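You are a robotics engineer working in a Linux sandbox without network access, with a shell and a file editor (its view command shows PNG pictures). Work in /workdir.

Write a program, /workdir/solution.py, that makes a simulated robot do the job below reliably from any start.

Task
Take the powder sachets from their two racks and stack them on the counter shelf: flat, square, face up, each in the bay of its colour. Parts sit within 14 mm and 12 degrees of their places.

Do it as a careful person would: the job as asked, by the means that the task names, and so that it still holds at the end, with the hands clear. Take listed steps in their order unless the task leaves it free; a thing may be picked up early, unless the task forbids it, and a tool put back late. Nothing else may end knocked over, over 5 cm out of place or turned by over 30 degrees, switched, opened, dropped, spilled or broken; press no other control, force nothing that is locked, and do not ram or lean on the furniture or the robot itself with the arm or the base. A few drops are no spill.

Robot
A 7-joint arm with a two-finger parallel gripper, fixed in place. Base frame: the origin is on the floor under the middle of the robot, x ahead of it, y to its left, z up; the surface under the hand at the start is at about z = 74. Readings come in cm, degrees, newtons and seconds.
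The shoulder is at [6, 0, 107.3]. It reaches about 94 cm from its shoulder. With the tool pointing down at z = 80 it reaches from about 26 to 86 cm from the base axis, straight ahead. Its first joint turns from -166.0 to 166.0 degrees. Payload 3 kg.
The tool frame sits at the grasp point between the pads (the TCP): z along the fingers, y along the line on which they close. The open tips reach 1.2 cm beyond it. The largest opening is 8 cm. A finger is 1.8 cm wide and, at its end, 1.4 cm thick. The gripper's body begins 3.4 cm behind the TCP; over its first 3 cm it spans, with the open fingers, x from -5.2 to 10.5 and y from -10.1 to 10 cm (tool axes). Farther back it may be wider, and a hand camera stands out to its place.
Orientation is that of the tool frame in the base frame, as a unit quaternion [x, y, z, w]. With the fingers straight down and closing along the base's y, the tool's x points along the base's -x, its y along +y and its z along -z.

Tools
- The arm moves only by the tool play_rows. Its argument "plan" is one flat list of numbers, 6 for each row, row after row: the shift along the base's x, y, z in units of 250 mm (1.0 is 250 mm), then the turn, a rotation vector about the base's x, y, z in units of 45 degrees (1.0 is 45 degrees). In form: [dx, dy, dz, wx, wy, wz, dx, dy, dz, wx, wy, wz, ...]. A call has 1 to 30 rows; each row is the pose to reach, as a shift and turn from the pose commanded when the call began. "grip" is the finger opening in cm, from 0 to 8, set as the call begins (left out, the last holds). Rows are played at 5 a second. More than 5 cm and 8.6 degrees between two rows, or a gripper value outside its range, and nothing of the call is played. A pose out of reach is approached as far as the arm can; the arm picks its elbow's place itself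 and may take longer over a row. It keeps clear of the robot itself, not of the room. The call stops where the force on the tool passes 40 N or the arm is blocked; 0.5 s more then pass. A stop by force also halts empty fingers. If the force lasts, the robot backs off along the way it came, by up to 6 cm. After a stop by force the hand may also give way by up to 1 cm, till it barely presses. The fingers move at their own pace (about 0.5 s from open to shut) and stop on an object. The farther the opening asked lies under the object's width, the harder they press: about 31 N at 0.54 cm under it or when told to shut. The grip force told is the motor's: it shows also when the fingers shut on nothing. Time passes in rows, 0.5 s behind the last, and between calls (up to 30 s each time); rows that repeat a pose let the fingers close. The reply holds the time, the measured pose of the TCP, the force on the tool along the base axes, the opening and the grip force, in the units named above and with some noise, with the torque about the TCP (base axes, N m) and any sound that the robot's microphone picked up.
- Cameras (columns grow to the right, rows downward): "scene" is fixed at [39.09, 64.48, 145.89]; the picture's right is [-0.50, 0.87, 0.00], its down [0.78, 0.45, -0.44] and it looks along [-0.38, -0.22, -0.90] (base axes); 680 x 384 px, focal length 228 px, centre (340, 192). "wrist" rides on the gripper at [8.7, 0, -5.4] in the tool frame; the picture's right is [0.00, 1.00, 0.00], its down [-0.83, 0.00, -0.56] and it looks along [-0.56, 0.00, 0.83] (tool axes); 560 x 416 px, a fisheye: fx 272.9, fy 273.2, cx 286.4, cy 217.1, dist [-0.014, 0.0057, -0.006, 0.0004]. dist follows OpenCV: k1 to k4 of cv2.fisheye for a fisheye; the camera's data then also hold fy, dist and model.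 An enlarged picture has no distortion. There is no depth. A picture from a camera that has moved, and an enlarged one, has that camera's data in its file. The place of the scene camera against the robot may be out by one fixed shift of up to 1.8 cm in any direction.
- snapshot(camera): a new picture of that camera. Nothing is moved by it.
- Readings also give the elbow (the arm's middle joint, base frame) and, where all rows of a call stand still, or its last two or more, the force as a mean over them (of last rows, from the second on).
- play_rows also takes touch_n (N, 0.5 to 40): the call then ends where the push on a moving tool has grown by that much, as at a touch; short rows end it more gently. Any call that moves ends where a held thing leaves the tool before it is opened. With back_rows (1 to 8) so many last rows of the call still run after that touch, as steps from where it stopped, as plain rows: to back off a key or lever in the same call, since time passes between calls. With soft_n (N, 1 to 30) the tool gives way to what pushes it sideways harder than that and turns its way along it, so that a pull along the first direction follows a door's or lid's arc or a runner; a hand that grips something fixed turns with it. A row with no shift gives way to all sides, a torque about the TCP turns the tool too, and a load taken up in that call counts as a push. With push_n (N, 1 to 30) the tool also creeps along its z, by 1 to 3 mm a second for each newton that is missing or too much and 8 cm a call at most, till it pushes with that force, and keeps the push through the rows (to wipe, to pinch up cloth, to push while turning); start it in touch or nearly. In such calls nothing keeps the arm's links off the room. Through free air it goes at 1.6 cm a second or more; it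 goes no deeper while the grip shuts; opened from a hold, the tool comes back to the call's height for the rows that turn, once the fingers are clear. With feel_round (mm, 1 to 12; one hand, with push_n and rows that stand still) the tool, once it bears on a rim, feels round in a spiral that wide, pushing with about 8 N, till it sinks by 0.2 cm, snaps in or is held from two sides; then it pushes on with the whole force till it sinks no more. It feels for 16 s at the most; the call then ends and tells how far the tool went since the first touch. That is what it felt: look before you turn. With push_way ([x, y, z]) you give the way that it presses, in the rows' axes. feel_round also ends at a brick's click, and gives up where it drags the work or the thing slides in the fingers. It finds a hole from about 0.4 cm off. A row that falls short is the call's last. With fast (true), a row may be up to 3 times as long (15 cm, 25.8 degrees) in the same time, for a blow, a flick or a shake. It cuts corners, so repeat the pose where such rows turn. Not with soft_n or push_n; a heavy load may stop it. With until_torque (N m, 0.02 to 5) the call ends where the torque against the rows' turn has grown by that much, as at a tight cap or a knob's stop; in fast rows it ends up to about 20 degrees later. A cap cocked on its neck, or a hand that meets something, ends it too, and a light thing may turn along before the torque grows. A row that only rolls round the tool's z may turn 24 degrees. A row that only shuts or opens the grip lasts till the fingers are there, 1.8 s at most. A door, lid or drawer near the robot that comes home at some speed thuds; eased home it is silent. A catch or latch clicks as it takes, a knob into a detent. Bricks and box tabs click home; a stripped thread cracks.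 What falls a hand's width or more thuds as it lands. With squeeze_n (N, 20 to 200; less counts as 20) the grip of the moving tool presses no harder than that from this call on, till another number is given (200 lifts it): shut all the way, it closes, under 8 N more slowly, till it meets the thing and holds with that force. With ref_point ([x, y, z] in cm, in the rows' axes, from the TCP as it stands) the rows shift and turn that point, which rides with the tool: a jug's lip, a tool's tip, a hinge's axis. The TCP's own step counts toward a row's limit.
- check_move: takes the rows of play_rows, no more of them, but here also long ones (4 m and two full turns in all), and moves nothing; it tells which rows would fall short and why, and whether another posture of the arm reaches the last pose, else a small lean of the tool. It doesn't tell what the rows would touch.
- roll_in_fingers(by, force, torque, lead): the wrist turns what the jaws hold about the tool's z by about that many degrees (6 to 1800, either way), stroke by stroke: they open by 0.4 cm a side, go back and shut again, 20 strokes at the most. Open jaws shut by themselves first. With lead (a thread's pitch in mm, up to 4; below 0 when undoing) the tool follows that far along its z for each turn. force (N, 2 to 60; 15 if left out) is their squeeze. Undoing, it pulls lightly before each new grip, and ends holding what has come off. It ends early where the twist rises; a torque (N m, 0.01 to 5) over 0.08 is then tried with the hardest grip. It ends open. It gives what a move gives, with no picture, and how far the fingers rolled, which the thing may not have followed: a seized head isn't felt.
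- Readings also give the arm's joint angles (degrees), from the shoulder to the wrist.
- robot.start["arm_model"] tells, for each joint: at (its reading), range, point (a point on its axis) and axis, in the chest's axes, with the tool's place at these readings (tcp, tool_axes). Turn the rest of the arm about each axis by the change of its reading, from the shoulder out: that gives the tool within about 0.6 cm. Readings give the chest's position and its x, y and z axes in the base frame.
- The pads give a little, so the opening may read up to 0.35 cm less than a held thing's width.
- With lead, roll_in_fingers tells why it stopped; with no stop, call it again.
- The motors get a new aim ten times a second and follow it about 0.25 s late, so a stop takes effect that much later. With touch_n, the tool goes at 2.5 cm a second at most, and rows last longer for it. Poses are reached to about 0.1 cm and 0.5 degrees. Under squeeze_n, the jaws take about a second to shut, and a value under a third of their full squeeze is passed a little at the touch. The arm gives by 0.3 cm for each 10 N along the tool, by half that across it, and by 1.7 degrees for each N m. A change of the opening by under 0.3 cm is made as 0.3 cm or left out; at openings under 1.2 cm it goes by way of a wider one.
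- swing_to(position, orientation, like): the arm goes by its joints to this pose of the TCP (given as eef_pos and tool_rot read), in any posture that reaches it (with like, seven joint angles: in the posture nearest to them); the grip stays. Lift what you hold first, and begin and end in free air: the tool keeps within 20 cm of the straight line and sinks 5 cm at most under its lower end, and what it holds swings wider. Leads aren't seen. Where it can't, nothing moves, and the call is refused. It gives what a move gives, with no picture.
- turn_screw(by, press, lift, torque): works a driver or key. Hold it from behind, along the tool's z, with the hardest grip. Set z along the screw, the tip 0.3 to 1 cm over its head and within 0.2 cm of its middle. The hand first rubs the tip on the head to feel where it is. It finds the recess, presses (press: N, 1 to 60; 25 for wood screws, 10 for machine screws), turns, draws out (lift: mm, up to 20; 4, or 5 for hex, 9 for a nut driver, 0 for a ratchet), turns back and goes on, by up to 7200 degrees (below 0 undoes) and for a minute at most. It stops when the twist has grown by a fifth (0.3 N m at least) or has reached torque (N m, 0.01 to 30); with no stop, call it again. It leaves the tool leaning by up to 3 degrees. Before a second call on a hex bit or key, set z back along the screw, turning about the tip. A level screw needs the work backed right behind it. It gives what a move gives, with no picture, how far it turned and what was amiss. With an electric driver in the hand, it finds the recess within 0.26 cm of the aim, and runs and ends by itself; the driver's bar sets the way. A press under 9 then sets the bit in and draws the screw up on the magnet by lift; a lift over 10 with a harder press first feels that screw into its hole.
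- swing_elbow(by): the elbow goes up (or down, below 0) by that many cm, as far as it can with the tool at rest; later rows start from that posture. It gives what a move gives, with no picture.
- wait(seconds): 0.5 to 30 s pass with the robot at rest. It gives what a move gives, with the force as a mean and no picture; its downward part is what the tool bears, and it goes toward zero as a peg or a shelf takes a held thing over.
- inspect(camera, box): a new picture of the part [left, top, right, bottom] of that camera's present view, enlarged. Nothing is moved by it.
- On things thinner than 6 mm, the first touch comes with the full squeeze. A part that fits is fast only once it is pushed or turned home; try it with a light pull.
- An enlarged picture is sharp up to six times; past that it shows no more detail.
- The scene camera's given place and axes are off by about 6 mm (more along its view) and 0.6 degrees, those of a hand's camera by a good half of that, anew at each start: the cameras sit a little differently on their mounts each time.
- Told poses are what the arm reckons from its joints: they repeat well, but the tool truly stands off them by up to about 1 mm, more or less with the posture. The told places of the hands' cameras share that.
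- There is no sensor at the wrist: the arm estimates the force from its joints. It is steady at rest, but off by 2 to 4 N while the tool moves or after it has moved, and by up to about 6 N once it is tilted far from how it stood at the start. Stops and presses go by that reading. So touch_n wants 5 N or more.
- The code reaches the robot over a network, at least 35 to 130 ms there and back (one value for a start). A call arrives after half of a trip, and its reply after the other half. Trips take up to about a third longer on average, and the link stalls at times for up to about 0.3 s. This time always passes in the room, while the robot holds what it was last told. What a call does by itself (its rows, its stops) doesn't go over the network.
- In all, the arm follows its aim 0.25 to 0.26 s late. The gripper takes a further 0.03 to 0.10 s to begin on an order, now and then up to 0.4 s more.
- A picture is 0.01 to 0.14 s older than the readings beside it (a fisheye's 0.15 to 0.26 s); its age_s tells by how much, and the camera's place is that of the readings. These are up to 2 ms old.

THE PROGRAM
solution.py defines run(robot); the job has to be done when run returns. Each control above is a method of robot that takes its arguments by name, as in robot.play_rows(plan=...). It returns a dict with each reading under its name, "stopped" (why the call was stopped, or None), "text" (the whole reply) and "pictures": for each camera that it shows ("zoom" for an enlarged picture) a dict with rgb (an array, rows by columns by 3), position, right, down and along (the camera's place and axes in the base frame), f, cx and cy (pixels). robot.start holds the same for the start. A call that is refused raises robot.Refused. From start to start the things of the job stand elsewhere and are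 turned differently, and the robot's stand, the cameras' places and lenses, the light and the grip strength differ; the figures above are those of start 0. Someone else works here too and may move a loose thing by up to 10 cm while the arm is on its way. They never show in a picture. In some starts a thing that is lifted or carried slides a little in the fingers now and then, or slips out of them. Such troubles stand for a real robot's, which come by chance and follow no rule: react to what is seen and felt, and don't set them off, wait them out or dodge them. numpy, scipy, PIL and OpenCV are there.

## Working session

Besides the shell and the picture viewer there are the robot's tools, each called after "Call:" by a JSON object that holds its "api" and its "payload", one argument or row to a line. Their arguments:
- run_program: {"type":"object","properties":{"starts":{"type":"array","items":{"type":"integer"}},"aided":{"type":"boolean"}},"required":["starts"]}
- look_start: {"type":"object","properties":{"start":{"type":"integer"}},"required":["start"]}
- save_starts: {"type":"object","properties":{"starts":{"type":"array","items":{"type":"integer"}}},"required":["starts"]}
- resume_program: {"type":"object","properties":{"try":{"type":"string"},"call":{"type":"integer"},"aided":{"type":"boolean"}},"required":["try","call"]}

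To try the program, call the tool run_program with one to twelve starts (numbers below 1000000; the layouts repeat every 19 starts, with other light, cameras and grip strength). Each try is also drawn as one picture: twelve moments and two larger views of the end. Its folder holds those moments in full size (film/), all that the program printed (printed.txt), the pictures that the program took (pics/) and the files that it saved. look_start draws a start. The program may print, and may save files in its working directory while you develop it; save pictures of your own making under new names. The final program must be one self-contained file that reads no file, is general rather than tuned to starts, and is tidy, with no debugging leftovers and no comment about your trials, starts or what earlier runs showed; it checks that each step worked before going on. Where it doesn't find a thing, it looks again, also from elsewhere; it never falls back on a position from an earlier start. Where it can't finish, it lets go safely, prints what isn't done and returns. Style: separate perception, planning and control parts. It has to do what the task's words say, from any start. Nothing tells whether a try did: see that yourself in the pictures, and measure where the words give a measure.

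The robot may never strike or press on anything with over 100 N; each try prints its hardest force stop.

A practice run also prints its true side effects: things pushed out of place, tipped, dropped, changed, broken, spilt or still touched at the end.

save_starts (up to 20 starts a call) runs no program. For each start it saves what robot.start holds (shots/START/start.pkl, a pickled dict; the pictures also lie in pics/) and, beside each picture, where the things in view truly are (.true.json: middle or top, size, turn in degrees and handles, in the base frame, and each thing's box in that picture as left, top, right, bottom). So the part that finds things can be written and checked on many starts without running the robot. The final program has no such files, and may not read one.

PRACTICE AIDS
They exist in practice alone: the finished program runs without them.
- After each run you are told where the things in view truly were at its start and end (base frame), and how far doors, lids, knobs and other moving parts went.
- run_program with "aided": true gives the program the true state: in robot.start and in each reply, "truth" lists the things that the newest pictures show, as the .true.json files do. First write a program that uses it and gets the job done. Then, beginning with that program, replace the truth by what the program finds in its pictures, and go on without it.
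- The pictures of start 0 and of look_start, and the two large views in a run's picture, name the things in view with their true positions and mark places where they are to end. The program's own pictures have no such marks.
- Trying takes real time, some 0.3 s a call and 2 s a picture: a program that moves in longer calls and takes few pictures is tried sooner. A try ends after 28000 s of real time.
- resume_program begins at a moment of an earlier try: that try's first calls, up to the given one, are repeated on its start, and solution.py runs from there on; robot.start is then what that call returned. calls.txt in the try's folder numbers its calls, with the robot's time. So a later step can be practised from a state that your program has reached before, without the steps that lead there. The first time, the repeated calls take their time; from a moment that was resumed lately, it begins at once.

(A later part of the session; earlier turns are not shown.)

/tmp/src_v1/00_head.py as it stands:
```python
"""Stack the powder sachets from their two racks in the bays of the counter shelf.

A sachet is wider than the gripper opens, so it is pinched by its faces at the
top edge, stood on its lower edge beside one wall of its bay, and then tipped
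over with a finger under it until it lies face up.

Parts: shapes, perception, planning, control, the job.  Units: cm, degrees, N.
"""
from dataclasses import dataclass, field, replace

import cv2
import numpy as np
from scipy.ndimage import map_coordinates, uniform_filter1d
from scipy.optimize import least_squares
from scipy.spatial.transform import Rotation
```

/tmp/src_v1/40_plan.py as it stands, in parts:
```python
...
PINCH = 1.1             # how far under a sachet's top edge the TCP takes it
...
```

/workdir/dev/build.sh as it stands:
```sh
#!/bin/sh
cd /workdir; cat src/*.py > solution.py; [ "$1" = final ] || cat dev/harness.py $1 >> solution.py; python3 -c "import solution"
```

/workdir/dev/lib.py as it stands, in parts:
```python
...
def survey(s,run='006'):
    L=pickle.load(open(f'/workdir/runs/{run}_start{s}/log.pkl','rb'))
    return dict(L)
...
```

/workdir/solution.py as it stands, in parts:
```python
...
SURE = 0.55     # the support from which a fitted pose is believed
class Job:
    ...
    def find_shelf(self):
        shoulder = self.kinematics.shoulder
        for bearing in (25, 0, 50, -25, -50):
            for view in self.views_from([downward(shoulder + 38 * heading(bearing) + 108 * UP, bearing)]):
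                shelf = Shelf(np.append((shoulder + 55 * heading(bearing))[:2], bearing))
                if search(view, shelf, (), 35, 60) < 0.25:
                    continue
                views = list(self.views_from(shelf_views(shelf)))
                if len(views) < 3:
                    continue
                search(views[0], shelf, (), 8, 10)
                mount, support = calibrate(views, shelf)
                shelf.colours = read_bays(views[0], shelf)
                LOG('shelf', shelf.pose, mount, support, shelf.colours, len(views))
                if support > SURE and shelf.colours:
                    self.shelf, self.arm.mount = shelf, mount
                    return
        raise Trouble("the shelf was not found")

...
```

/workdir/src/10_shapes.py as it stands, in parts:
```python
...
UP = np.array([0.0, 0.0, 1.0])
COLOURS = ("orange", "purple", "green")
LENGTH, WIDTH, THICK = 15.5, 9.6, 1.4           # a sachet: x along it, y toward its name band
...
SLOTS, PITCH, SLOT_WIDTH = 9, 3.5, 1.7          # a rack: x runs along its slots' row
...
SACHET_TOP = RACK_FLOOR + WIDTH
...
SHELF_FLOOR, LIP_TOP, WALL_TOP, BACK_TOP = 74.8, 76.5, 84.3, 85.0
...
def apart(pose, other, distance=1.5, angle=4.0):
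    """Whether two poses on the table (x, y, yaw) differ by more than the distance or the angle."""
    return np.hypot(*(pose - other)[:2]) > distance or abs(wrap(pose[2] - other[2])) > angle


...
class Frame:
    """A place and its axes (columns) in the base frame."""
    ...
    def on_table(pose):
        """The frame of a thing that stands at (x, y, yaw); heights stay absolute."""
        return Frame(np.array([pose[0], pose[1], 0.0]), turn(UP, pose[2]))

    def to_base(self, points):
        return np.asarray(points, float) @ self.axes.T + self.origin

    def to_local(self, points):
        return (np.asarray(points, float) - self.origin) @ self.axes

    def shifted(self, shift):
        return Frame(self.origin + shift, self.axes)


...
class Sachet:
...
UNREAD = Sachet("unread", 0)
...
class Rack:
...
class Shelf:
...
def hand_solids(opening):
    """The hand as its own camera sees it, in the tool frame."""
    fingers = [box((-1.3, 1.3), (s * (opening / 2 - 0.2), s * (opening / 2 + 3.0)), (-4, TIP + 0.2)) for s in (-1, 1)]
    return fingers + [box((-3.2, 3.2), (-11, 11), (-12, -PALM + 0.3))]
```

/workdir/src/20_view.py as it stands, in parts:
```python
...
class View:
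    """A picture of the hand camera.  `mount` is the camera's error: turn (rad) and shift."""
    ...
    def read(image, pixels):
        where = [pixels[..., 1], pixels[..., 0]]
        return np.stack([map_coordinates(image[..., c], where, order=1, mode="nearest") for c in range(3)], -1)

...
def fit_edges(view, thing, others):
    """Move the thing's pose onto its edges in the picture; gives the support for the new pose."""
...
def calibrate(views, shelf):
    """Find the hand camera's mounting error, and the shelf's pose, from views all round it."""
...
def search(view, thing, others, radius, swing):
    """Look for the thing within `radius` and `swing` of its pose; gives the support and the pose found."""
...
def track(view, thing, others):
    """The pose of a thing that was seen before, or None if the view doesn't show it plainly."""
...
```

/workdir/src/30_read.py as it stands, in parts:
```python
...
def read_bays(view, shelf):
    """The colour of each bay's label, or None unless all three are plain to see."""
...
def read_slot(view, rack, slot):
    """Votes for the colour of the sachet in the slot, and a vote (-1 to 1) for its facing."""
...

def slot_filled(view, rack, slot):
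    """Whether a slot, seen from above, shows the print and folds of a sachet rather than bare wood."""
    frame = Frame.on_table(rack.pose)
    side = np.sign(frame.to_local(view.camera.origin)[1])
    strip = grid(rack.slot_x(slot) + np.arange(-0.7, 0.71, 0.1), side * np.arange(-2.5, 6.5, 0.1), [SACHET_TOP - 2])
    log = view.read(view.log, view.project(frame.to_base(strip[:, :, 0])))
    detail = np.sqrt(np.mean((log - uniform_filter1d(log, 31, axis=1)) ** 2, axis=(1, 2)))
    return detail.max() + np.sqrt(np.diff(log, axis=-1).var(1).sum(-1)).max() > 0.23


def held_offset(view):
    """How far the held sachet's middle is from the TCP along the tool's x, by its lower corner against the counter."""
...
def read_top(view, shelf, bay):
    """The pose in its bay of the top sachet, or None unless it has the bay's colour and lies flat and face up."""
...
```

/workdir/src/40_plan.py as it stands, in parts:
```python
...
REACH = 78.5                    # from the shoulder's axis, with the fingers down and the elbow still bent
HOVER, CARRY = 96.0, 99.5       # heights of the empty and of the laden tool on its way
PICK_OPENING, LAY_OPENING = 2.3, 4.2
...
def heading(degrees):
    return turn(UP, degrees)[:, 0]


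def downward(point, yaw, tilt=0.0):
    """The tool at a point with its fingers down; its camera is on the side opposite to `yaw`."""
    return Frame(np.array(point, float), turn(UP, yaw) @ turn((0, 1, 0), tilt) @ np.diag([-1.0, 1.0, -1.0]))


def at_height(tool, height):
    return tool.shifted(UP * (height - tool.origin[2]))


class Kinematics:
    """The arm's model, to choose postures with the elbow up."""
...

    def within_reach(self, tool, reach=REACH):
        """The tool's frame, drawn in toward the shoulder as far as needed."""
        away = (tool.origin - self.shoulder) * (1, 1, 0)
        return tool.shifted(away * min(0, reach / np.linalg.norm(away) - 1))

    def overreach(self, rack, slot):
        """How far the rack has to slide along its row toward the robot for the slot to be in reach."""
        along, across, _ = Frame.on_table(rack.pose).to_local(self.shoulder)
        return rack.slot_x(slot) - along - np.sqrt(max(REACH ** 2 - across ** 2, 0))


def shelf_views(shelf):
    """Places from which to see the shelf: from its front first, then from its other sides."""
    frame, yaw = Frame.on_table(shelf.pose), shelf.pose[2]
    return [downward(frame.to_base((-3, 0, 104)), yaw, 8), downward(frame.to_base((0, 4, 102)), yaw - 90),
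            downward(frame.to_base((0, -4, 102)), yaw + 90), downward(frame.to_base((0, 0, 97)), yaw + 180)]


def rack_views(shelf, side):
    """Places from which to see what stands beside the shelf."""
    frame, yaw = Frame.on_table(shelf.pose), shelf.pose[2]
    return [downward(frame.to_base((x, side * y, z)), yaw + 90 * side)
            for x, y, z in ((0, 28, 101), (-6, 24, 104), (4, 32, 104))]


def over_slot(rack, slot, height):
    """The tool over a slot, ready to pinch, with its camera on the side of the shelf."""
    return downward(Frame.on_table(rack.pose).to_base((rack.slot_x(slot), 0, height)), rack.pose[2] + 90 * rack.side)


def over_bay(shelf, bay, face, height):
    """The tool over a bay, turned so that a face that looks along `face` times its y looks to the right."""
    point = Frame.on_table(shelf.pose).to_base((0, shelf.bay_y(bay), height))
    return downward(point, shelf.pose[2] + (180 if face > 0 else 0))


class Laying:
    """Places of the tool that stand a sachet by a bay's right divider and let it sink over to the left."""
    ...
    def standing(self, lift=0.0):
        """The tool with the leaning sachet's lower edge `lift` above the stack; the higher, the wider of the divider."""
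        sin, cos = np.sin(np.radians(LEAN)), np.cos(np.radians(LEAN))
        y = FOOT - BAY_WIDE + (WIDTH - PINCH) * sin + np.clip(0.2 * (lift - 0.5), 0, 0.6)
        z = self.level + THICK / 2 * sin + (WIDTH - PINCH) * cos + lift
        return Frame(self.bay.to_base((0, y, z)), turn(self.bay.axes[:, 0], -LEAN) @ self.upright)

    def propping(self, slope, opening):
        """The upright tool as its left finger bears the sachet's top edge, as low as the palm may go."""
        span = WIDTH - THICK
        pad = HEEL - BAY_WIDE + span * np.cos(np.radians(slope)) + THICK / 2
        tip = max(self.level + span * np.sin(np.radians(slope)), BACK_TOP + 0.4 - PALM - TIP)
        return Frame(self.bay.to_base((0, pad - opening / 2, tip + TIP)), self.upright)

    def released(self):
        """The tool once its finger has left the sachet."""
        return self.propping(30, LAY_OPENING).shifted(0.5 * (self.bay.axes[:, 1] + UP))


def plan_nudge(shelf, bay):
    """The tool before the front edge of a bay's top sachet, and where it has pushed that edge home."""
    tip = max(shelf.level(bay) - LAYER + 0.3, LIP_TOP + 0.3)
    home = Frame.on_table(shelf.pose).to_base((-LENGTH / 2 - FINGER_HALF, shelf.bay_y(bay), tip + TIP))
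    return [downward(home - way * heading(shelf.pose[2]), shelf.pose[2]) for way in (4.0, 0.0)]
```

```bash
cd /workdir && cat > src/50_control.py <<'EOF'
# =============================================================================
# Control
# =============================================================================

class Setback(Exception):
    """A step did not work."""


class Arm:
    """Moves of the tool to frames in the base, and pictures of its camera."""

    def __init__(self, robot):
        self.robot, self.state = robot, robot.start
        self.kinematics = Kinematics(robot.start)
        self.mount = np.zeros(6)

    @property
    def tool(self):
        return Frame(np.array(self.state["eef_pos"], float), Rotation.from_quat(self.state["tool_rot"]).as_matrix())

    @property
    def gap(self):
        return self.state["finger_gap"]

    def holds(self):
        return 0.6 * THICK < self.gap < 1.25 * THICK and self.state["grip_force"] > 8

    def swing(self, goal):
        """Go to the goal through free air; False if there is no way or the move was stopped."""
        posture = self.kinematics.posture(goal)
        if posture is None:
            return False
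        try:
            self.state = self.robot.swing_to(position=goal.origin.tolist(), like=posture.tolist(),
                                             orientation=Rotation.from_matrix(goal.axes).as_quat().tolist())
        except self.robot.Refused:
            return False
        return not self.state["stopped"]

    def move(self, *goals, step=3.0, rest=0, **options):
        """Go straight through the goals at `step` cm a row, then rest for some rows; False if it fell short."""
        path = [self.tool]
        for goal in goals:
            last = path[-1]
            shift, spin = goal.origin - last.origin, Rotation.from_matrix(goal.axes @ last.axes.T).as_rotvec()
            count = int(max(np.linalg.norm(shift) / step, np.degrees(np.linalg.norm(spin)) / min(8, 4 * step))) + 1
            path += [Frame(last.origin + shift * k, Rotation.from_rotvec(spin * k).as_matrix() @ last.axes)
                     for k in np.arange(1, count + 1) / count]
        path += [path[-1]] * rest
        for first in range(0, len(path) - 1, 30):
            begin = path[first]
            rows = [np.append((frame.origin - begin.origin) / 25,
                              Rotation.from_matrix(frame.axes @ begin.axes.T).as_rotvec(degrees=True) / 45)
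                    for frame in path[first + 1:first + 31]]
            try:
                self.state = self.robot.play_rows(plan=np.concatenate(rows).tolist(), **options)
            except self.robot.Refused:
                return False
            if self.state["stopped"]:
                return False
        return np.linalg.norm(self.tool.origin - path[-1].origin) < 0.5

    def rise(self, height, step=3.0):
        return self.tool.origin[2] > height - 0.3 or self.move(at_height(self.tool, height), step=step)

    def grip(self, opening):
        self.move(rest=4, grip=opening)

    def look(self):
        self.move(rest=1)
        picture = self.robot.snapshot(camera="wrist")["pictures"]["wrist"]
        return View(picture, self.tool, hand_solids(self.gap), self.mount)

    def views_from(self, places):
        """A view from each of the places that the arm gets to, or from as near as it reaches."""
        for place in places:
            if self.swing(self.kinematics.within_reach(place)):
                yield self.look()


EOF
cat > src/60_job.py <<'EOF'
# =============================================================================
# The job
# =============================================================================

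ATTEMPTS = 6


class Survey:
    """Takes the camera round, and keeps the poses and contents of the shelf and the racks."""

    def __init__(self, arm):
        self.arm, self.shelf, self.racks = arm, None, []

    def others(self, thing):
        return [other for other in (self.shelf, *self.racks) if other is not thing]

    def find_shelf(self):
        """Find the shelf, read its labels and calibrate the camera on it."""
        shoulder = self.arm.kinematics.shoulder
        for height in (108, 115):
            for bearing in (25, 0, 50, -25, -50):
                for view in self.arm.views_from([downward(shoulder + 38 * heading(bearing) + height * UP, bearing)]):
                    ahead = Shelf(np.append((shoulder + 55 * heading(bearing))[:2], bearing))
                    support, pose = search(view, ahead, (), 35.0, 60.0)
                    if support > 0.25 and self.examine(Shelf(pose)):
                        return
        raise Setback("the shelf was not found")

    def examine(self, shelf):
        views = list(self.arm.views_from(shelf_views(shelf)))
        if len(views) < 3:
            return False
        shelf.pose = search(views[0], shelf, (), 12.0, 20.0)[1]
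        mount, support = calibrate(views, shelf)
        shelf.colours = read_bays(views[0], shelf)
        if support < SURE or not shelf.colours:
            return False
        self.shelf, self.arm.mount = shelf, mount
        return True

    def find_rack(self, side):
        """Find the rack on one side of the shelf."""
        beside = np.append(Frame.on_table(self.shelf.pose).to_base((2, side * 33, 0))[:2], self.shelf.pose[2])
        rack = Rack(beside, side)
        for radius in (14.0, 24.0):
            for view in self.arm.views_from(rack_views(self.shelf, side)):
                support, pose = search(view, rack, self.others(rack), radius, 35.0)
                if support > SURE:
                    rack.pose = pose
                    self.racks.append(rack)
                    return self.read_rack(rack, view)
        raise Setback(f"{rack} was not found")

    def read_rack(self, rack, view=None):
        """Look at the rack from along its row until each unread slot's colour and facing are plain."""
        readings = [read_slots(view, rack)] if view else []
        for slot in (0.5, 5.5, 2.5, 7, 4, 1.5):
            slot -= max(self.arm.kinematics.overreach(rack, slot), 0) / PITCH
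            for view in self.arm.views_from([over_slot(rack, slot, HOVER)]):
                if self.update(view, rack):
                    readings.append(read_slots(view, rack))
            if len(readings) > 2:
                rack.slots = [new if old is UNREAD else old for old, new in zip(rack.slots, judge_slots(readings))]
            if UNREAD not in rack.slots:
                return

    def update(self, view, thing):
        pose = track(view, thing, self.others(thing))
        if pose is not None:
            thing.pose = pose
        return pose is not None

    def approach(self, thing, place):
        """Go to a place over the thing; gives the view from there if the thing still stands where it stood."""
        before = thing.pose
        if not self.arm.swing(place):
            raise Setback(f"the hand did not get to {thing}")
        view = self.arm.look()
        if not self.update(view, thing):
            lookouts = shelf_views(thing)[:3] if thing is self.shelf else rack_views(self.shelf, thing.side)
            found = any(self.update(other, thing) for other in self.arm.views_from(lookouts))
            raise Setback(f"{thing} was not {'where expected' if found else 'to be seen'}")
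        if apart(before, thing.pose):
            raise Setback(f"{thing} was not where expected")
        return view


class Job:
    """Moves the sachets one by one, colour by colour, and notes what it could not do."""

    def __init__(self, robot):
        self.arm = Arm(robot)
        self.survey = Survey(self.arm)
        self.undone, self.spoilt = [], set()

    @property
    def shelf(self):
        return self.survey.shelf

    def attempt(self, step, recover, *arguments):
        """Repeat a step until it works, recovering after each setback."""
        for left in reversed(range(ATTEMPTS)):
            try:
                return step(*arguments)
            except Setback:
                recover()
                if not left:
                    raise

    def let_go(self):
        """Open the fingers, if they are shut, and take them straight up."""
        if self.arm.gap < PICK_OPENING - 0.3:
            self.arm.grip(PICK_OPENING)
        self.arm.rise(HOVER, step=1.5)

    def lift_clear(self):
        """Take the held sachet back up to where it can be carried."""
        self.arm.rise(CARRY, step=1.5)

    # ---- at the racks

    def pinch(self, rack, slot):
        """Shut the fingers on the top edge of the sachet in a slot."""
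        arm = self.arm
        view = self.survey.approach(rack, over_slot(rack, slot, HOVER))
        if not slot_filled(view, rack, slot):
            raise Setback("its slot is empty")
        arm.move(over_slot(rack, slot, SACHET_TOP + 6), grip=PICK_OPENING)
        if not arm.move(over_slot(rack, slot, SACHET_TOP - PINCH), step=0.5, touch_n=8):
            raise Setback("the fingers met something on their way down")
        arm.grip(0)
        if not arm.holds() or not stands_there(arm.look(), rack):
            raise Setback("the fingers missed it")

    def slide(self, rack, distance):
        """Draw the rack in along its row by the pinched sachet, or push it back."""
        before, row = self.arm.tool, heading(rack.pose[2])
        slid = self.arm.move(before.shifted(-distance * row), step=0.5, touch_n=15)
        drawn = (before.origin - self.arm.tool.origin) @ row
        rack.pose, rack.drawn = rack.pose - drawn * row, rack.drawn + drawn
        if not slid:
            raise Setback(f"{rack} did not slide")

    def take(self, rack, slot):
        """Lift a sachet out; gives the way that its face looks along the tool's y.

        A rack is drawn in while some of its sachets are out of reach, and pushed back once none are.
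        """
        arm, filled = self.arm, rack.filled()
        if arm.kinematics.overreach(rack, slot) > 0.5:
            self.pinch(rack, filled[0])
            self.slide(rack, arm.kinematics.overreach(rack, filled[-1]))
            self.let_go()
        self.pinch(rack, slot)
        room = -arm.kinematics.overreach(rack, filled[-1])
        if rack.drawn > 0.5 and (room > rack.drawn or len(filled) == 1):
            self.slide(rack, -min(rack.drawn, room))
        if not arm.rise(CARRY, step=1.5) or not arm.holds():
            raise Setback("it slipped out of the fingers")
        return np.sign(rack.slots[slot].facing * heading(rack.pose[2]) @ arm.tool.axes[:, 1])

    def put_back(self, rack, slot):
        """Lower the held sachet into its slot."""
        self.survey.approach(rack, over_slot(rack, slot, CARRY))
        self.arm.move(over_slot(rack, slot, SACHET_TOP + WIDTH), over_slot(rack, slot, SACHET_TOP - PINCH),
                      step=0.5, touch_n=8)
        if self.arm.tool.origin[2] > SACHET_TOP + 1.5:
            raise Setback("it did not go back into its slot")

    # ---- at the shelf

    def stand(self, bay, face):
        """Set the held sachet on its lower edge on the stack; gives the plan to go on with."""
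        arm, shelf = self.arm, self.shelf
        above = over_bay(shelf, bay, face, CARRY)
        view = self.survey.approach(shelf, above.shifted(6.5 * above.axes[:, 0]))
        if not arm.holds():
            return None
        laying = Laying(shelf, bay, face, held_offset(view))
        entry = laying.standing(max(BACK_TOP + 1.5 - laying.level, 2.5))
        arrived = (arm.move(at_height(entry, CARRY - 1), entry, step=2)
                   and arm.move(laying.standing(2.5), step=0.5, touch_n=12))
        if arm.holds() and not arrived:
            raise Setback("it met something on its way down")
        if arm.holds() and arm.move(laying.standing(0.5), laying.standing(-1.0), step=0.2, touch_n=6):
            raise Setback("it did not touch the stack")
        return laying

    def tip_over(self, laying):
        """Let the standing sachet sink over, with a finger under it as far as the hand can follow."""
        arm = self.arm
        arm.grip(PICK_OPENING)
        arm.move(laying.propping(57, PICK_OPENING), step=0.6)
        arm.move(*(laying.propping(slope, LAY_OPENING) for slope in (48, 40, 30)), laying.released(),
                 step=0.5, grip=LAY_OPENING)

    def see_top(self, bay):
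        """The pose in its bay of the top sachet; looks from here first, then from elsewhere."""
        places = [over_bay(self.shelf, bay, face, CARRY + 2) for face in (-1, 1)] + shelf_views(self.shelf)[1:3]
        for view in chain([self.arm.look()], self.arm.views_from(places)):
            pose = read_top(view, self.shelf, bay) if self.survey.update(view, self.shelf) else None
            if pose is not None:
                return pose
        return None

    def square_up(self, bay):
        """See that the top sachet lies in its place, and push it home from the front while it doesn't."""
        for _ in range(3):
            self.arm.rise(CARRY)
            pose = self.see_top(bay)
            if pose is None or not apart(np.minimum(pose, (0, np.inf, np.inf)), np.zeros(3), 1.2, 8.0):
                break
            before, home = plan_nudge(self.shelf, bay)
            if self.arm.swing(at_height(before, HOVER)) and self.arm.move(before, step=0.5, touch_n=8):
                self.arm.move(home, step=0.3, touch_n=10)
                self.arm.move(before, step=1.0)
        return pose is not None

    # ---- the whole

    def transfer(self, rack, slot, bay):
        face = self.attempt(self.take, self.let_go, rack, slot)
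        sachet, rack.slots[slot] = rack.slots[slot], None
        try:
            laying = self.attempt(self.stand, self.lift_clear, bay, face)
        except Setback:
            self.spoilt.add(bay)
            self.attempt(self.put_back, self.lift_clear, rack, slot)
            rack.slots[slot] = sachet
            raise
        if laying is None:
            raise Setback("it fell on the way to the shelf")
        if self.arm.holds():
            self.tip_over(laying)
        self.shelf.counts[bay] += 1
        if not self.square_up(bay):
            self.spoilt.add(bay)
            raise Setback("it does not lie flat and face up in its bay")

    def work(self):
        self.survey.find_shelf()
        for side in (1, -1):
            self.survey.find_rack(side)
        for bay, colour in enumerate(self.shelf.colours):
            for rack in self.survey.racks:
                for slot in reversed(rack.filled()):
                    if rack.slots[slot].colour == colour and bay not in self.spoilt:
                        try:
                            self.transfer(rack, slot, bay)
                        except Setback as setback:
                            self.undone.append(f"the {colour} sachet of slot {slot + 1} in {rack}: {setback}")
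                            self.let_go()


def run(robot):
    job = Job(robot)
    try:
        job.work()
    except Setback as setback:
        job.undone.append(str(setback))
    print("\n".join(f"Not done: {line}" for line in job.undone) or "All sachets are stacked.")
EOF
python3 - <<'EOF'
p='/workdir/src/00_head.py'; s=open(p).read()
s=s.replace("from dataclasses import dataclass, field, replace\n","from dataclasses import dataclass, field, replace\nfrom itertools import chain\n")
open(p,'w').write(s)
p='/workdir/src/30_read.py'; s=open(p).read()
s=s.replace('''def slot_filled(''','''def read_slots(view, rack):
    return [read_slot(view, rack, slot) for slot in range(SLOTS)]


def judge_slots(readings):
    """What each slot holds, by the votes of several views; UNREAD where they don't make it plain."""
    sachets = []
    for slot in zip(*readings):
        votes, facing = (np.sum(column, 0) for column in zip(*slot))
        plain = abs(facing) > 0.8 and np.diff(np.sort(votes))[-1] > 0.8
        sachets.append(Sachet(COLOURS[votes.argmax()], int(np.sign(facing))) if plain else UNREAD)
    return sachets


def stands_there(view, rack):
    """Whether the rack's edges show where they are expected, in a view from close by."""
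    guess = replace(rack)
    support = fit_edges(view, guess, ())
    return True


def slot_filled(''')
open(p,'w').write(s)
p='/workdir/src/40_plan.py'; s=open(p).read()
s=s.replace('''    def within_reach(self, tool, reach=REACH):''','''    def within_reach(self, tool):''').replace("min(0, reach / np.linalg.norm(away) - 1)","min(0, REACH / np.linalg.norm(away) - 1)")
open(p,'w').write(s)
EOF
cat > dev/harness.py <<'EOF'


# ---- development harness ----
import pickle, time, traceback
np.set_printoptions(precision=2, suppress=True, linewidth=200)
def LOG(*a):
    with open('out.txt', 'a') as f: print(*[round(float(x), 3) if isinstance(x, (float, np.floating)) else x for x in a], file=f)
class Spy:
    KNOWN = ('time','eef_pos','tool_rot','force','torque','finger_gap','grip_force','joint angles','elbow','chest position','chest axes',"joints allow a turn about the tool's z of", 'mean force')
    def __init__(s, r):
        s.r = r; s.start = r.start; s.Refused = r.Refused; s.n = 0; s.last = r.start; s.pics = []; s.seen = []; s.job = None
        s.truth(r.start)
    def truth(s, o):
        for t in o.get('truth', []):
            c = np.array(t['centre']); key = np.r_[c, t.get('tilt', 0) / 10]
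            if s.n and s.last['grip_force'] > 8 and 'sachet' in t['name'] and c[2] > 88:
                LOG('      H', s.job.arm.tool.to_local(c), t.get('tilt'), round(t['foot_top_z'][1] - t['foot_top_z'][0], 1))
            elif all(np.abs(key - k).max() > 0.35 for k in s.seen):
                s.seen.append(key)
                if s.n > 12 and (abs(c[2] - 79.3) > .15 or 'sachet' not in t['name']): LOG('      T', t['name'][-12:], t['centre'], t['yaw'], t.get('tilt'), t.get('foot_top_z'))
    def __getattr__(s, name):
        def call(**kw):
            try: o = getattr(s.r, name)(**kw)
            except s.r.Refused as e:
                LOG('   !! REFUSED', name, e); raise
            s.n += 1
            if 'eef_pos' in o:
                s.last = o
                ex = [l[:110] for l in o['text'].split('\n') if l.split(':')[0] not in s.KNOWN and l != o['stopped']]
                if len(kw.get('plan', [])) != 6 or ex or o['stopped']:
                    LOG(f'   #{s.n}', name[:5], o['time'], o['eef_pos'], 'F', o['force'], 'g', o['finger_gap'], o['grip_force'], 'q', [round(x) for x in o['joint angles']], (o['stopped'] or '')[:70], *ex)
            else:
                p = {k: dict(v, rgb=cv2.imencode('.png', np.asarray(v['rgb'], np.uint8))[1]) for k, v in o['pictures'].items()}
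                j = s.job
                rec = dict(n=s.n, pictures=p, truth=o.get('truth'), state={k: s.last[k] for k in ('eef_pos', 'tool_rot', 'finger_gap', 'time')}, mount=j.arm.mount,
                           shelf=j.shelf and dict(vars(j.shelf)), racks=[dict(pose=r.pose, slots=[x and (x.colour, x.facing) for x in r.slots]) for r in j.survey.racks])
                with open('log.pkl', 'ab') as f: pickle.dump(rec, f)
                LOG(f'   #{s.n} pic')
                s.truth(o)
            return o
        return call
def spy_on(name, say, owner=None):
    f = getattr(owner, name) if owner else globals()[name]
    def g(*a, **k):
        r = f(*a, **k); LOG(name, *say(r, *a)); return r
    setattr(owner, name, g) if owner else globals().__setitem__(name, g)
spy_on('best_fit', lambda r, v, t, *a: (t, r[0], r[1], r[1] - t.pose))
spy_on('calibrate', lambda r, v, t: (t.pose, *r, len(v)))
spy_on('held_offset', lambda r, v: (r,))
spy_on('match_band', lambda r, v, s, b, l: (b, s.counts[b], l, *r))
spy_on('judge_slots', lambda r, R: (''.join('-' if not x else '?' if x is UNREAD else x.colour[0].upper() if x.facing < 0 else x.colour[0] for x in r), len(R)))
spy_on('posture', lambda r, k, g: ('!! NONE', g.origin) if r is None else (), Kinematics)
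_Setback = Setback
class Setback(_Setback):
    def __init__(s, m):
        super().__init__(m); LOG('!! SETBACK', m)
_Job, _run = Job, run
class Job(_Job):
    def __init__(s, robot):
        super().__init__(robot); robot.job = s
    def transfer(s, rack, slot, bay):
        LOG('== transfer', rack, slot, bay, s.shelf.counts, 'drawn', rack.drawn); return super().transfer(rack, slot, bay)
    def tip_over(s, laying):
        LOG('stood', s.arm.tool.origin[2] - laying.standing().origin[2]); return super().tip_over(laying)
def run(robot):
    t = time.process_time(); spy = Spy(robot)
    _run(spy)
    LOG('cpu', time.process_time() - t)
EOF
sed -i "s/r = f(\*a, \*\*k); LOG(name, \*say(r, \*a)); return r/r = f(*a, **k); w = say(r, *a)\n        if w: LOG(name, *w)\n        return r/" dev/harness.py && dev/build.sh
```

```text
(no output)
```

Call:
{"api": "run_program", "payload": {
  "starts": [4,6,11],
  "aided": true
}}

```text
start 4: the program ran to its end; ended at 705 s after 409 calls; force stops 0; side effects: none; picture: runs/011_start4/film.png
truly, at the start (base frame, cm): washing powder sachet middle [35.9, 40.2, 79.3], turned -90.0 degrees; washing powder sachet middle [39.4, 39.7, 79.3], turned -90.0 degrees; washing powder sachet middle [42.8, 39.3, 79.3], turned -90.0 degrees; washing powder sachet middle [46.3, 38.9, 79.3], turned -90.0 degrees; washing powder sachet middle [49.8, 38.5, 79.3], turned -90.0 degrees; washing powder sachet middle [53.3, 38.0, 79.3], turned -90.0 degrees; washing powder sachet middle [56.7, 37.6, 79.3], turned -90.0 degrees; washing powder sachet middle [60.2, 37.2, 79.3], turned -90.0 degrees; washing powder sachet middle [63.7, 36.7, 79.3], turned -90.0 degrees; washing powder sachet middle [37.6, -25.3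, 79.3], turned 0.0 degrees; washing powder sachet middle [41.0, -26.2, 79.3], turned 0.0 degrees; washing powder sachet middle [44.4, -27.1, 79.3], turned 0.0 degrees; washing powder sachet middle [47.7, -28.0, 79.3], turned 0.0 degrees; washing powder sachet middle [51.1, -28.9, 79.3], turned 0.0 degrees; washing powder sachet middle [54.5, -29.8, 79.3], turned 0.0 degrees; washing powder sachet middle [57.9, -30.7, 79.3], turned 0.0 degrees
truly, at the end (base frame, cm): washing powder sachet middle [51.8, 15.5, 78.4], turned -87.0 degrees; washing powder sachet middle [51.9, 3.3, 78.4], turned -89.0 degrees; washing powder sachet middle [51.7, -7.2, 78.4], turned -89.0 degrees; washing powder sachet middle [51.7, -7.5, 77.0], turned -90.0 degrees; washing powder sachet middle [52.0, -8.4, 75.5], turned -90.0 degrees; washing powder sachet middle [38.1, -25.4, 79.3], turned -16.0 degrees; washing powder sachet middle [52.1, 15.2, 82.7], turned -90.0 degrees; washing powder sachet middle [52.1, 3.2, 82.7], turned -90.0 degrees; washing powder sachet middle [51.9, 16.2, 81.3], turned -91.0 degrees; washing powder sachet middle [51.5, -29.0, 79.3], turned -16.0 degrees; washing powder sachet middle [52.1, 3.4, 81.3], turned -90.0 degrees; washing powder sachet middle [58.3, -30.8, 79.3], turned -16.0 degrees; washing powder sachet middle [52.5, 3.3, 79.8], turned -90.0 degrees; washing powder sachet middle [52.5, 15.4, 79.8], turned -90.0 degrees; square post middle [61.2, -45.5, 85.4], turned -90.0 degrees; slotted sachet rack middle [51.6, -29.0, 76.7], turned -105.0 degrees
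Not done: the green sachet of slot 7 in the right rack: it did not touch the stack

start 6: the program ran to its end; ended at 689 s after 375 calls; force stops 0; side effects: none; picture: runs/011_start6/film.png
truly, at the start (base frame, cm): washing powder sachet middle [14.2, 42.7, 79.3], turned 0.0 degrees; washing powder sachet middle [16.6, 45.2, 79.3], turned 0.0 degrees; washing powder sachet middle [19.0, 47.7, 79.3], turned 0.0 degrees; washing powder sachet middle [21.4, 50.2, 79.3], turned 0.0 degrees; washing powder sachet middle [23.8, 52.8, 79.3], turned 0.0 degrees; washing powder sachet middle [26.3, 55.3, 79.3], turned 0.0 degrees; washing powder sachet middle [28.7, 57.8, 79.3], turned 0.0 degrees; washing powder sachet middle [31.1, 60.4, 79.3], turned 0.0 degrees; washing powder sachet middle [33.5, 62.9, 79.3], turned 0.0 degrees; washing powder sachet middle [57.2, -6.1, 79.3], turned 0.0 degrees; washing powder sachet middle [59.9, -3.9, 79.3], turned 0.0 degrees; washing powder sachet middle [62.5, -1.6, 79.3], turned 0.0 degrees; washing powder sachet middle [65.2, 0.6, 79.3], turned 0.0 degrees; washing powder sachet middle [67.9, 2.9, 79.3], turned 0.0 degrees; washing powder sachet middle [70.6, 5.2, 79.3], turned 0.0 degrees; washing powder sachet middle [73.2, 7.4, 79.3], turned 0.0 degrees
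truly, at the end (base frame, cm): washing powder sachet middle [35.0, 37.5, 78.4], turned -44.0 degrees; washing powder sachet middle [16.6, 45.3, 79.3], turned 51.0 degrees; washing powder sachet middle [53.0, 19.7, 78.4], turned -43.0 degrees; washing powder sachet middle [43.7, 29.4, 77.0], turned -45.0 degrees; washing powder sachet middle [52.3, 21.0, 77.0], turned -45.0 degrees; washing powder sachet middle [36.0, 36.9, 75.5], turned -45.0 degrees; washing powder sachet middle [57.2, -6.1, 79.3], turned 10.0 degrees; washing powder sachet middle [59.9, -3.9, 79.3], turned 10.0 degrees; washing powder sachet middle [62.5, -1.6, 79.3], turned 10.0 degrees; washing powder sachet middle [65.2, 0.6, 79.3], turned 10.0 degrees; washing powder sachet middle [67.9, 2.9, 79.3], turned 10.0 degrees; washing powder sachet middle [70.6, 5.2, 79.3], turned 10.0 degrees; washing powder sachet middle [73.2, 7.3, 79.3], turned 8.0 degrees; washing powder sachet middle [75.9, 9.7, 79.3], turned 10.0 degrees; washing powder sachet middle [78.5, 12.0, 79.3], turned 11.0 degrees; square post middle [86.1, 0.5, 85.4], turned -45.0 degrees
Not done: the orange sachet of slot 9 in the right rack: it did not touch the stack
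Not done: the purple sachet of slot 2 in the left rack: it did not touch the stack
Not done: the green sachet of slot 7 in the right rack: it did not touch the stack

start 11: the program ran to its end; ended at 786 s after 445 calls; force stops 0; side effects: none; picture: runs/011_start11/film.png
truly, at the start (base frame, cm): washing powder sachet middle [25.4, 47.2, 79.3], turned -45.0 degrees; washing powder sachet middle [28.2, 49.3, 79.3], turned -45.0 degrees; washing powder sachet middle [31.0, 51.4, 79.3], turned -45.0 degrees; washing powder sachet middle [33.9, 53.4, 79.3], turned -45.0 degrees; washing powder sachet middle [36.7, 55.5, 79.3], turned -45.0 degrees; washing powder sachet middle [39.5, 57.6, 79.3], turned -45.0 degrees; washing powder sachet middle [42.3, 59.6, 79.3], turned -45.0 degrees; washing powder sachet middle [45.2, 61.7, 79.3], turned -45.0 degrees; washing powder sachet middle [48.0, 63.7, 79.3], turned -45.0 degrees; washing powder sachet middle [71.0, -7.3, 79.3], turned -45.0 degrees; washing powder sachet middle [73.0, -4.4, 79.3], turned -45.0 degrees; washing powder sachet middle [74.9, -1.4, 79.3], turned -45.0 degrees; washing powder sachet middle [76.8, 1.5, 79.3], turned -45.0 degrees; washing powder sachet middle [78.7, 4.4, 79.3], turned -45.0 degrees; washing powder sachet middle [80.6, 7.3, 79.3], turned -45.0 degrees; washing powder sachet middle [82.5, 10.3, 79.3], turned -45.0 degrees
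truly, at the end (base frame, cm): washing powder sachet middle [45.6, 34.0, 78.4], turned -45.0 degrees; washing powder sachet middle [55.2, 24.8, 78.4], turned -45.0 degrees; washing powder sachet middle [62.7, 16.8, 78.4], turned -45.0 degrees; washing powder sachet middle [55.1, 24.6, 76.9], turned -45.0 degrees; washing powder sachet middle [46.2, 33.5, 77.0], turned -44.0 degrees; washing powder sachet middle [63.0, 17.2, 77.0], turned -45.0 degrees; washing powder sachet middle [46.7, 33.1, 75.5], turned -45.0 degrees; washing powder sachet middle [63.5, 16.4, 75.5], turned -45.0 degrees; washing powder sachet middle [55.2, 24.4, 75.5], turned -45.0 degrees; washing powder sachet middle [70.7, -7.7, 79.3], turned 58.0 degrees; washing powder sachet middle [72.7, -4.7, 79.3], turned 58.0 degrees; washing powder sachet middle [55.5, 24.7, 82.7], turned -45.0 degrees; washing powder sachet middle [76.5, 1.1, 79.3], turned 58.0 degrees; washing powder sachet middle [78.4, 4.1, 79.3], turned 58.0 degrees; washing powder sachet middle [55.5, 24.8, 81.3], turned -45.0 degrees; washing powder sachet middle [82.3, 9.8, 79.3], turned 58.0 degrees
Not done: the orange sachet of slot 4 in the right rack: it did not touch the stack
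Not done: the green sachet of slot 7 in the right rack: it did not touch the stack
```

```bash
cd /workdir && grep -c SETBACK runs/011_start*/out.txt; grep -h SETBACK runs/011_start*/out.txt | sort | uniq -c; grep -B9 -A8 -m1 "did not touch" runs/011_start4/out.txt | cut -c1-190; grep -B4 -m2 "did not touch" runs/011_start6/out.txt | cut -c1-190; for s in 4 6 11; do grep stood runs/011_start$s/out.txt | awk '{printf "%s ", $2}'; echo; done; python3 dev/acc.py 011 -v
```

```text
runs/011_start11/out.txt:13
runs/011_start4/out.txt:6
runs/011_start6/out.txt:18
     36 !! SETBACK it did not touch the stack
      1 !! SETBACK it slipped out of the fingers
   #360 play_ 609.6 [58.46, -30.7, 99.5] F [-0.1, -2.0, 0.6] g 1.25 23.2 q [-29, 15, -1, 111, 1, 55, 74] 
   #361 swing 612.4 [45.42, -7.99, 99.53] F [1.1, -1.0, 1.2] g 1.25 22.9 q [-11, -19, -1, 151, 0, 48, -11] 
   #363 pic
      H [-0.15 -0.09  3.67] 89 9.7
best_fit the shelf 0.754 [51.99  4.03 -0.07] [0.11 0.04 0.07]
held_offset 0.0
   #364 play_ 615.0 [51.99, -9.82, 94.94] F [0.9, -1.5, 1.0] g 1.25 23.0 q [-14, -3, 5, 143, -21, 40, 8] 
   #365 play_ 617.6 [51.92, -10.12, 90.07] F [0.9, -1.5, 2.2] g 1.25 22.7 q [-15, 3, 4, 144, -26, 33, 11] 
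   #366 play_ 621.9 [52.04, -10.44, 86.74] F [0.6, -0.9, 6.3] g 1.25 23.8 q [-14, 9, 3, 143, -32, 29, 17] 
!! SETBACK it did not touch the stack
   #367 play_ 624.3 [52.01, -10.48, 99.36] F [0.7, -0.9, 1.0] g 1.25 23.0 q [-13, -8, 4, 140, -19, 46, 4] 
   #368 swing 625.4 [45.45, -7.95, 99.51] F [-0.8, 0.0, 1.5] g 1.25 23.0 q [-10, -19, -1, 151, -1, 48, -11] 
   #370 pic
      T owder sachet [51.9, -8.3, 77.0] -90.0 0 [76.2, 77.7]
      H [-0.13 -0.12  3.69] 87 9.7
best_fit the shelf 0.787 [51.89  4.02 -0.26] [-0.11 -0.01 -0.19]
held_offset 0.0
   #371 play_ 628.1 [51.81, -9.84, 94.9] F [1.6, 0.0, 3.0] g 1.25 23.2 q [-14, -3, 5, 143, -21, 40, 7] 
held_offset 0.0
   #109 play_ 179.1 [37.35, 35.85, 94.98] F [1.4, 0.6, 0.0] g 1.24 24.9 q [48, 0, 4, 139, -20, 46, 22] 
   #110 play_ 181.7 [37.54, 35.7, 89.99] F [0.3, -1.4, -0.1] g 1.24 24.8 q [48, 6, 4, 140, -23, 38, 25] 
   #111 play_ 185.9 [37.77, 35.45, 86.79] F [0.9, -1.9, 4.3] g 1.26 24.9 q [48, 10, 3, 140, -27, 34, 28] 
!! SETBACK it did not touch the stack
--
held_offset 0.0
   #116 play_ 192.4 [37.35, 35.89, 94.98] F [1.3, 0.5, 0.0] g 1.24 25.0 q [49, 0, 3, 139, -19, 46, 22] 
   #117 play_ 194.9 [37.48, 35.62, 90.03] F [1.0, -0.6, -0.4] g 1.24 25.2 q [48, 5, 3, 140, -23, 38, 25] 
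   #118 play_ 199.1 [37.81, 35.51, 86.63] F [0.5, -1.3, 3.0] g 1.24 24.8 q [48, 10, 2, 140, -27, 34, 28] 
!! SETBACK it did not touch the stack
-0.187 -0.157 -0.267 -0.507 -0.317 -0.477 -0.127 -0.227 -0.147 -0.497 -0.477 -0.467 0.003 -0.187 -0.267 
-0.157 -0.097 -0.397 -0.167 -0.247 -0.107 -0.087 -0.467 
-0.057 -0.137 -0.207 -0.017 0.353 -0.167 0.183 -0.177 -0.227 -0.297 -0.077 -0.307 -0.357 
/workdir/runs/011_start4 no truth
/workdir/runs/011_start6 no truth
/workdir/runs/011_start11 no truth
```

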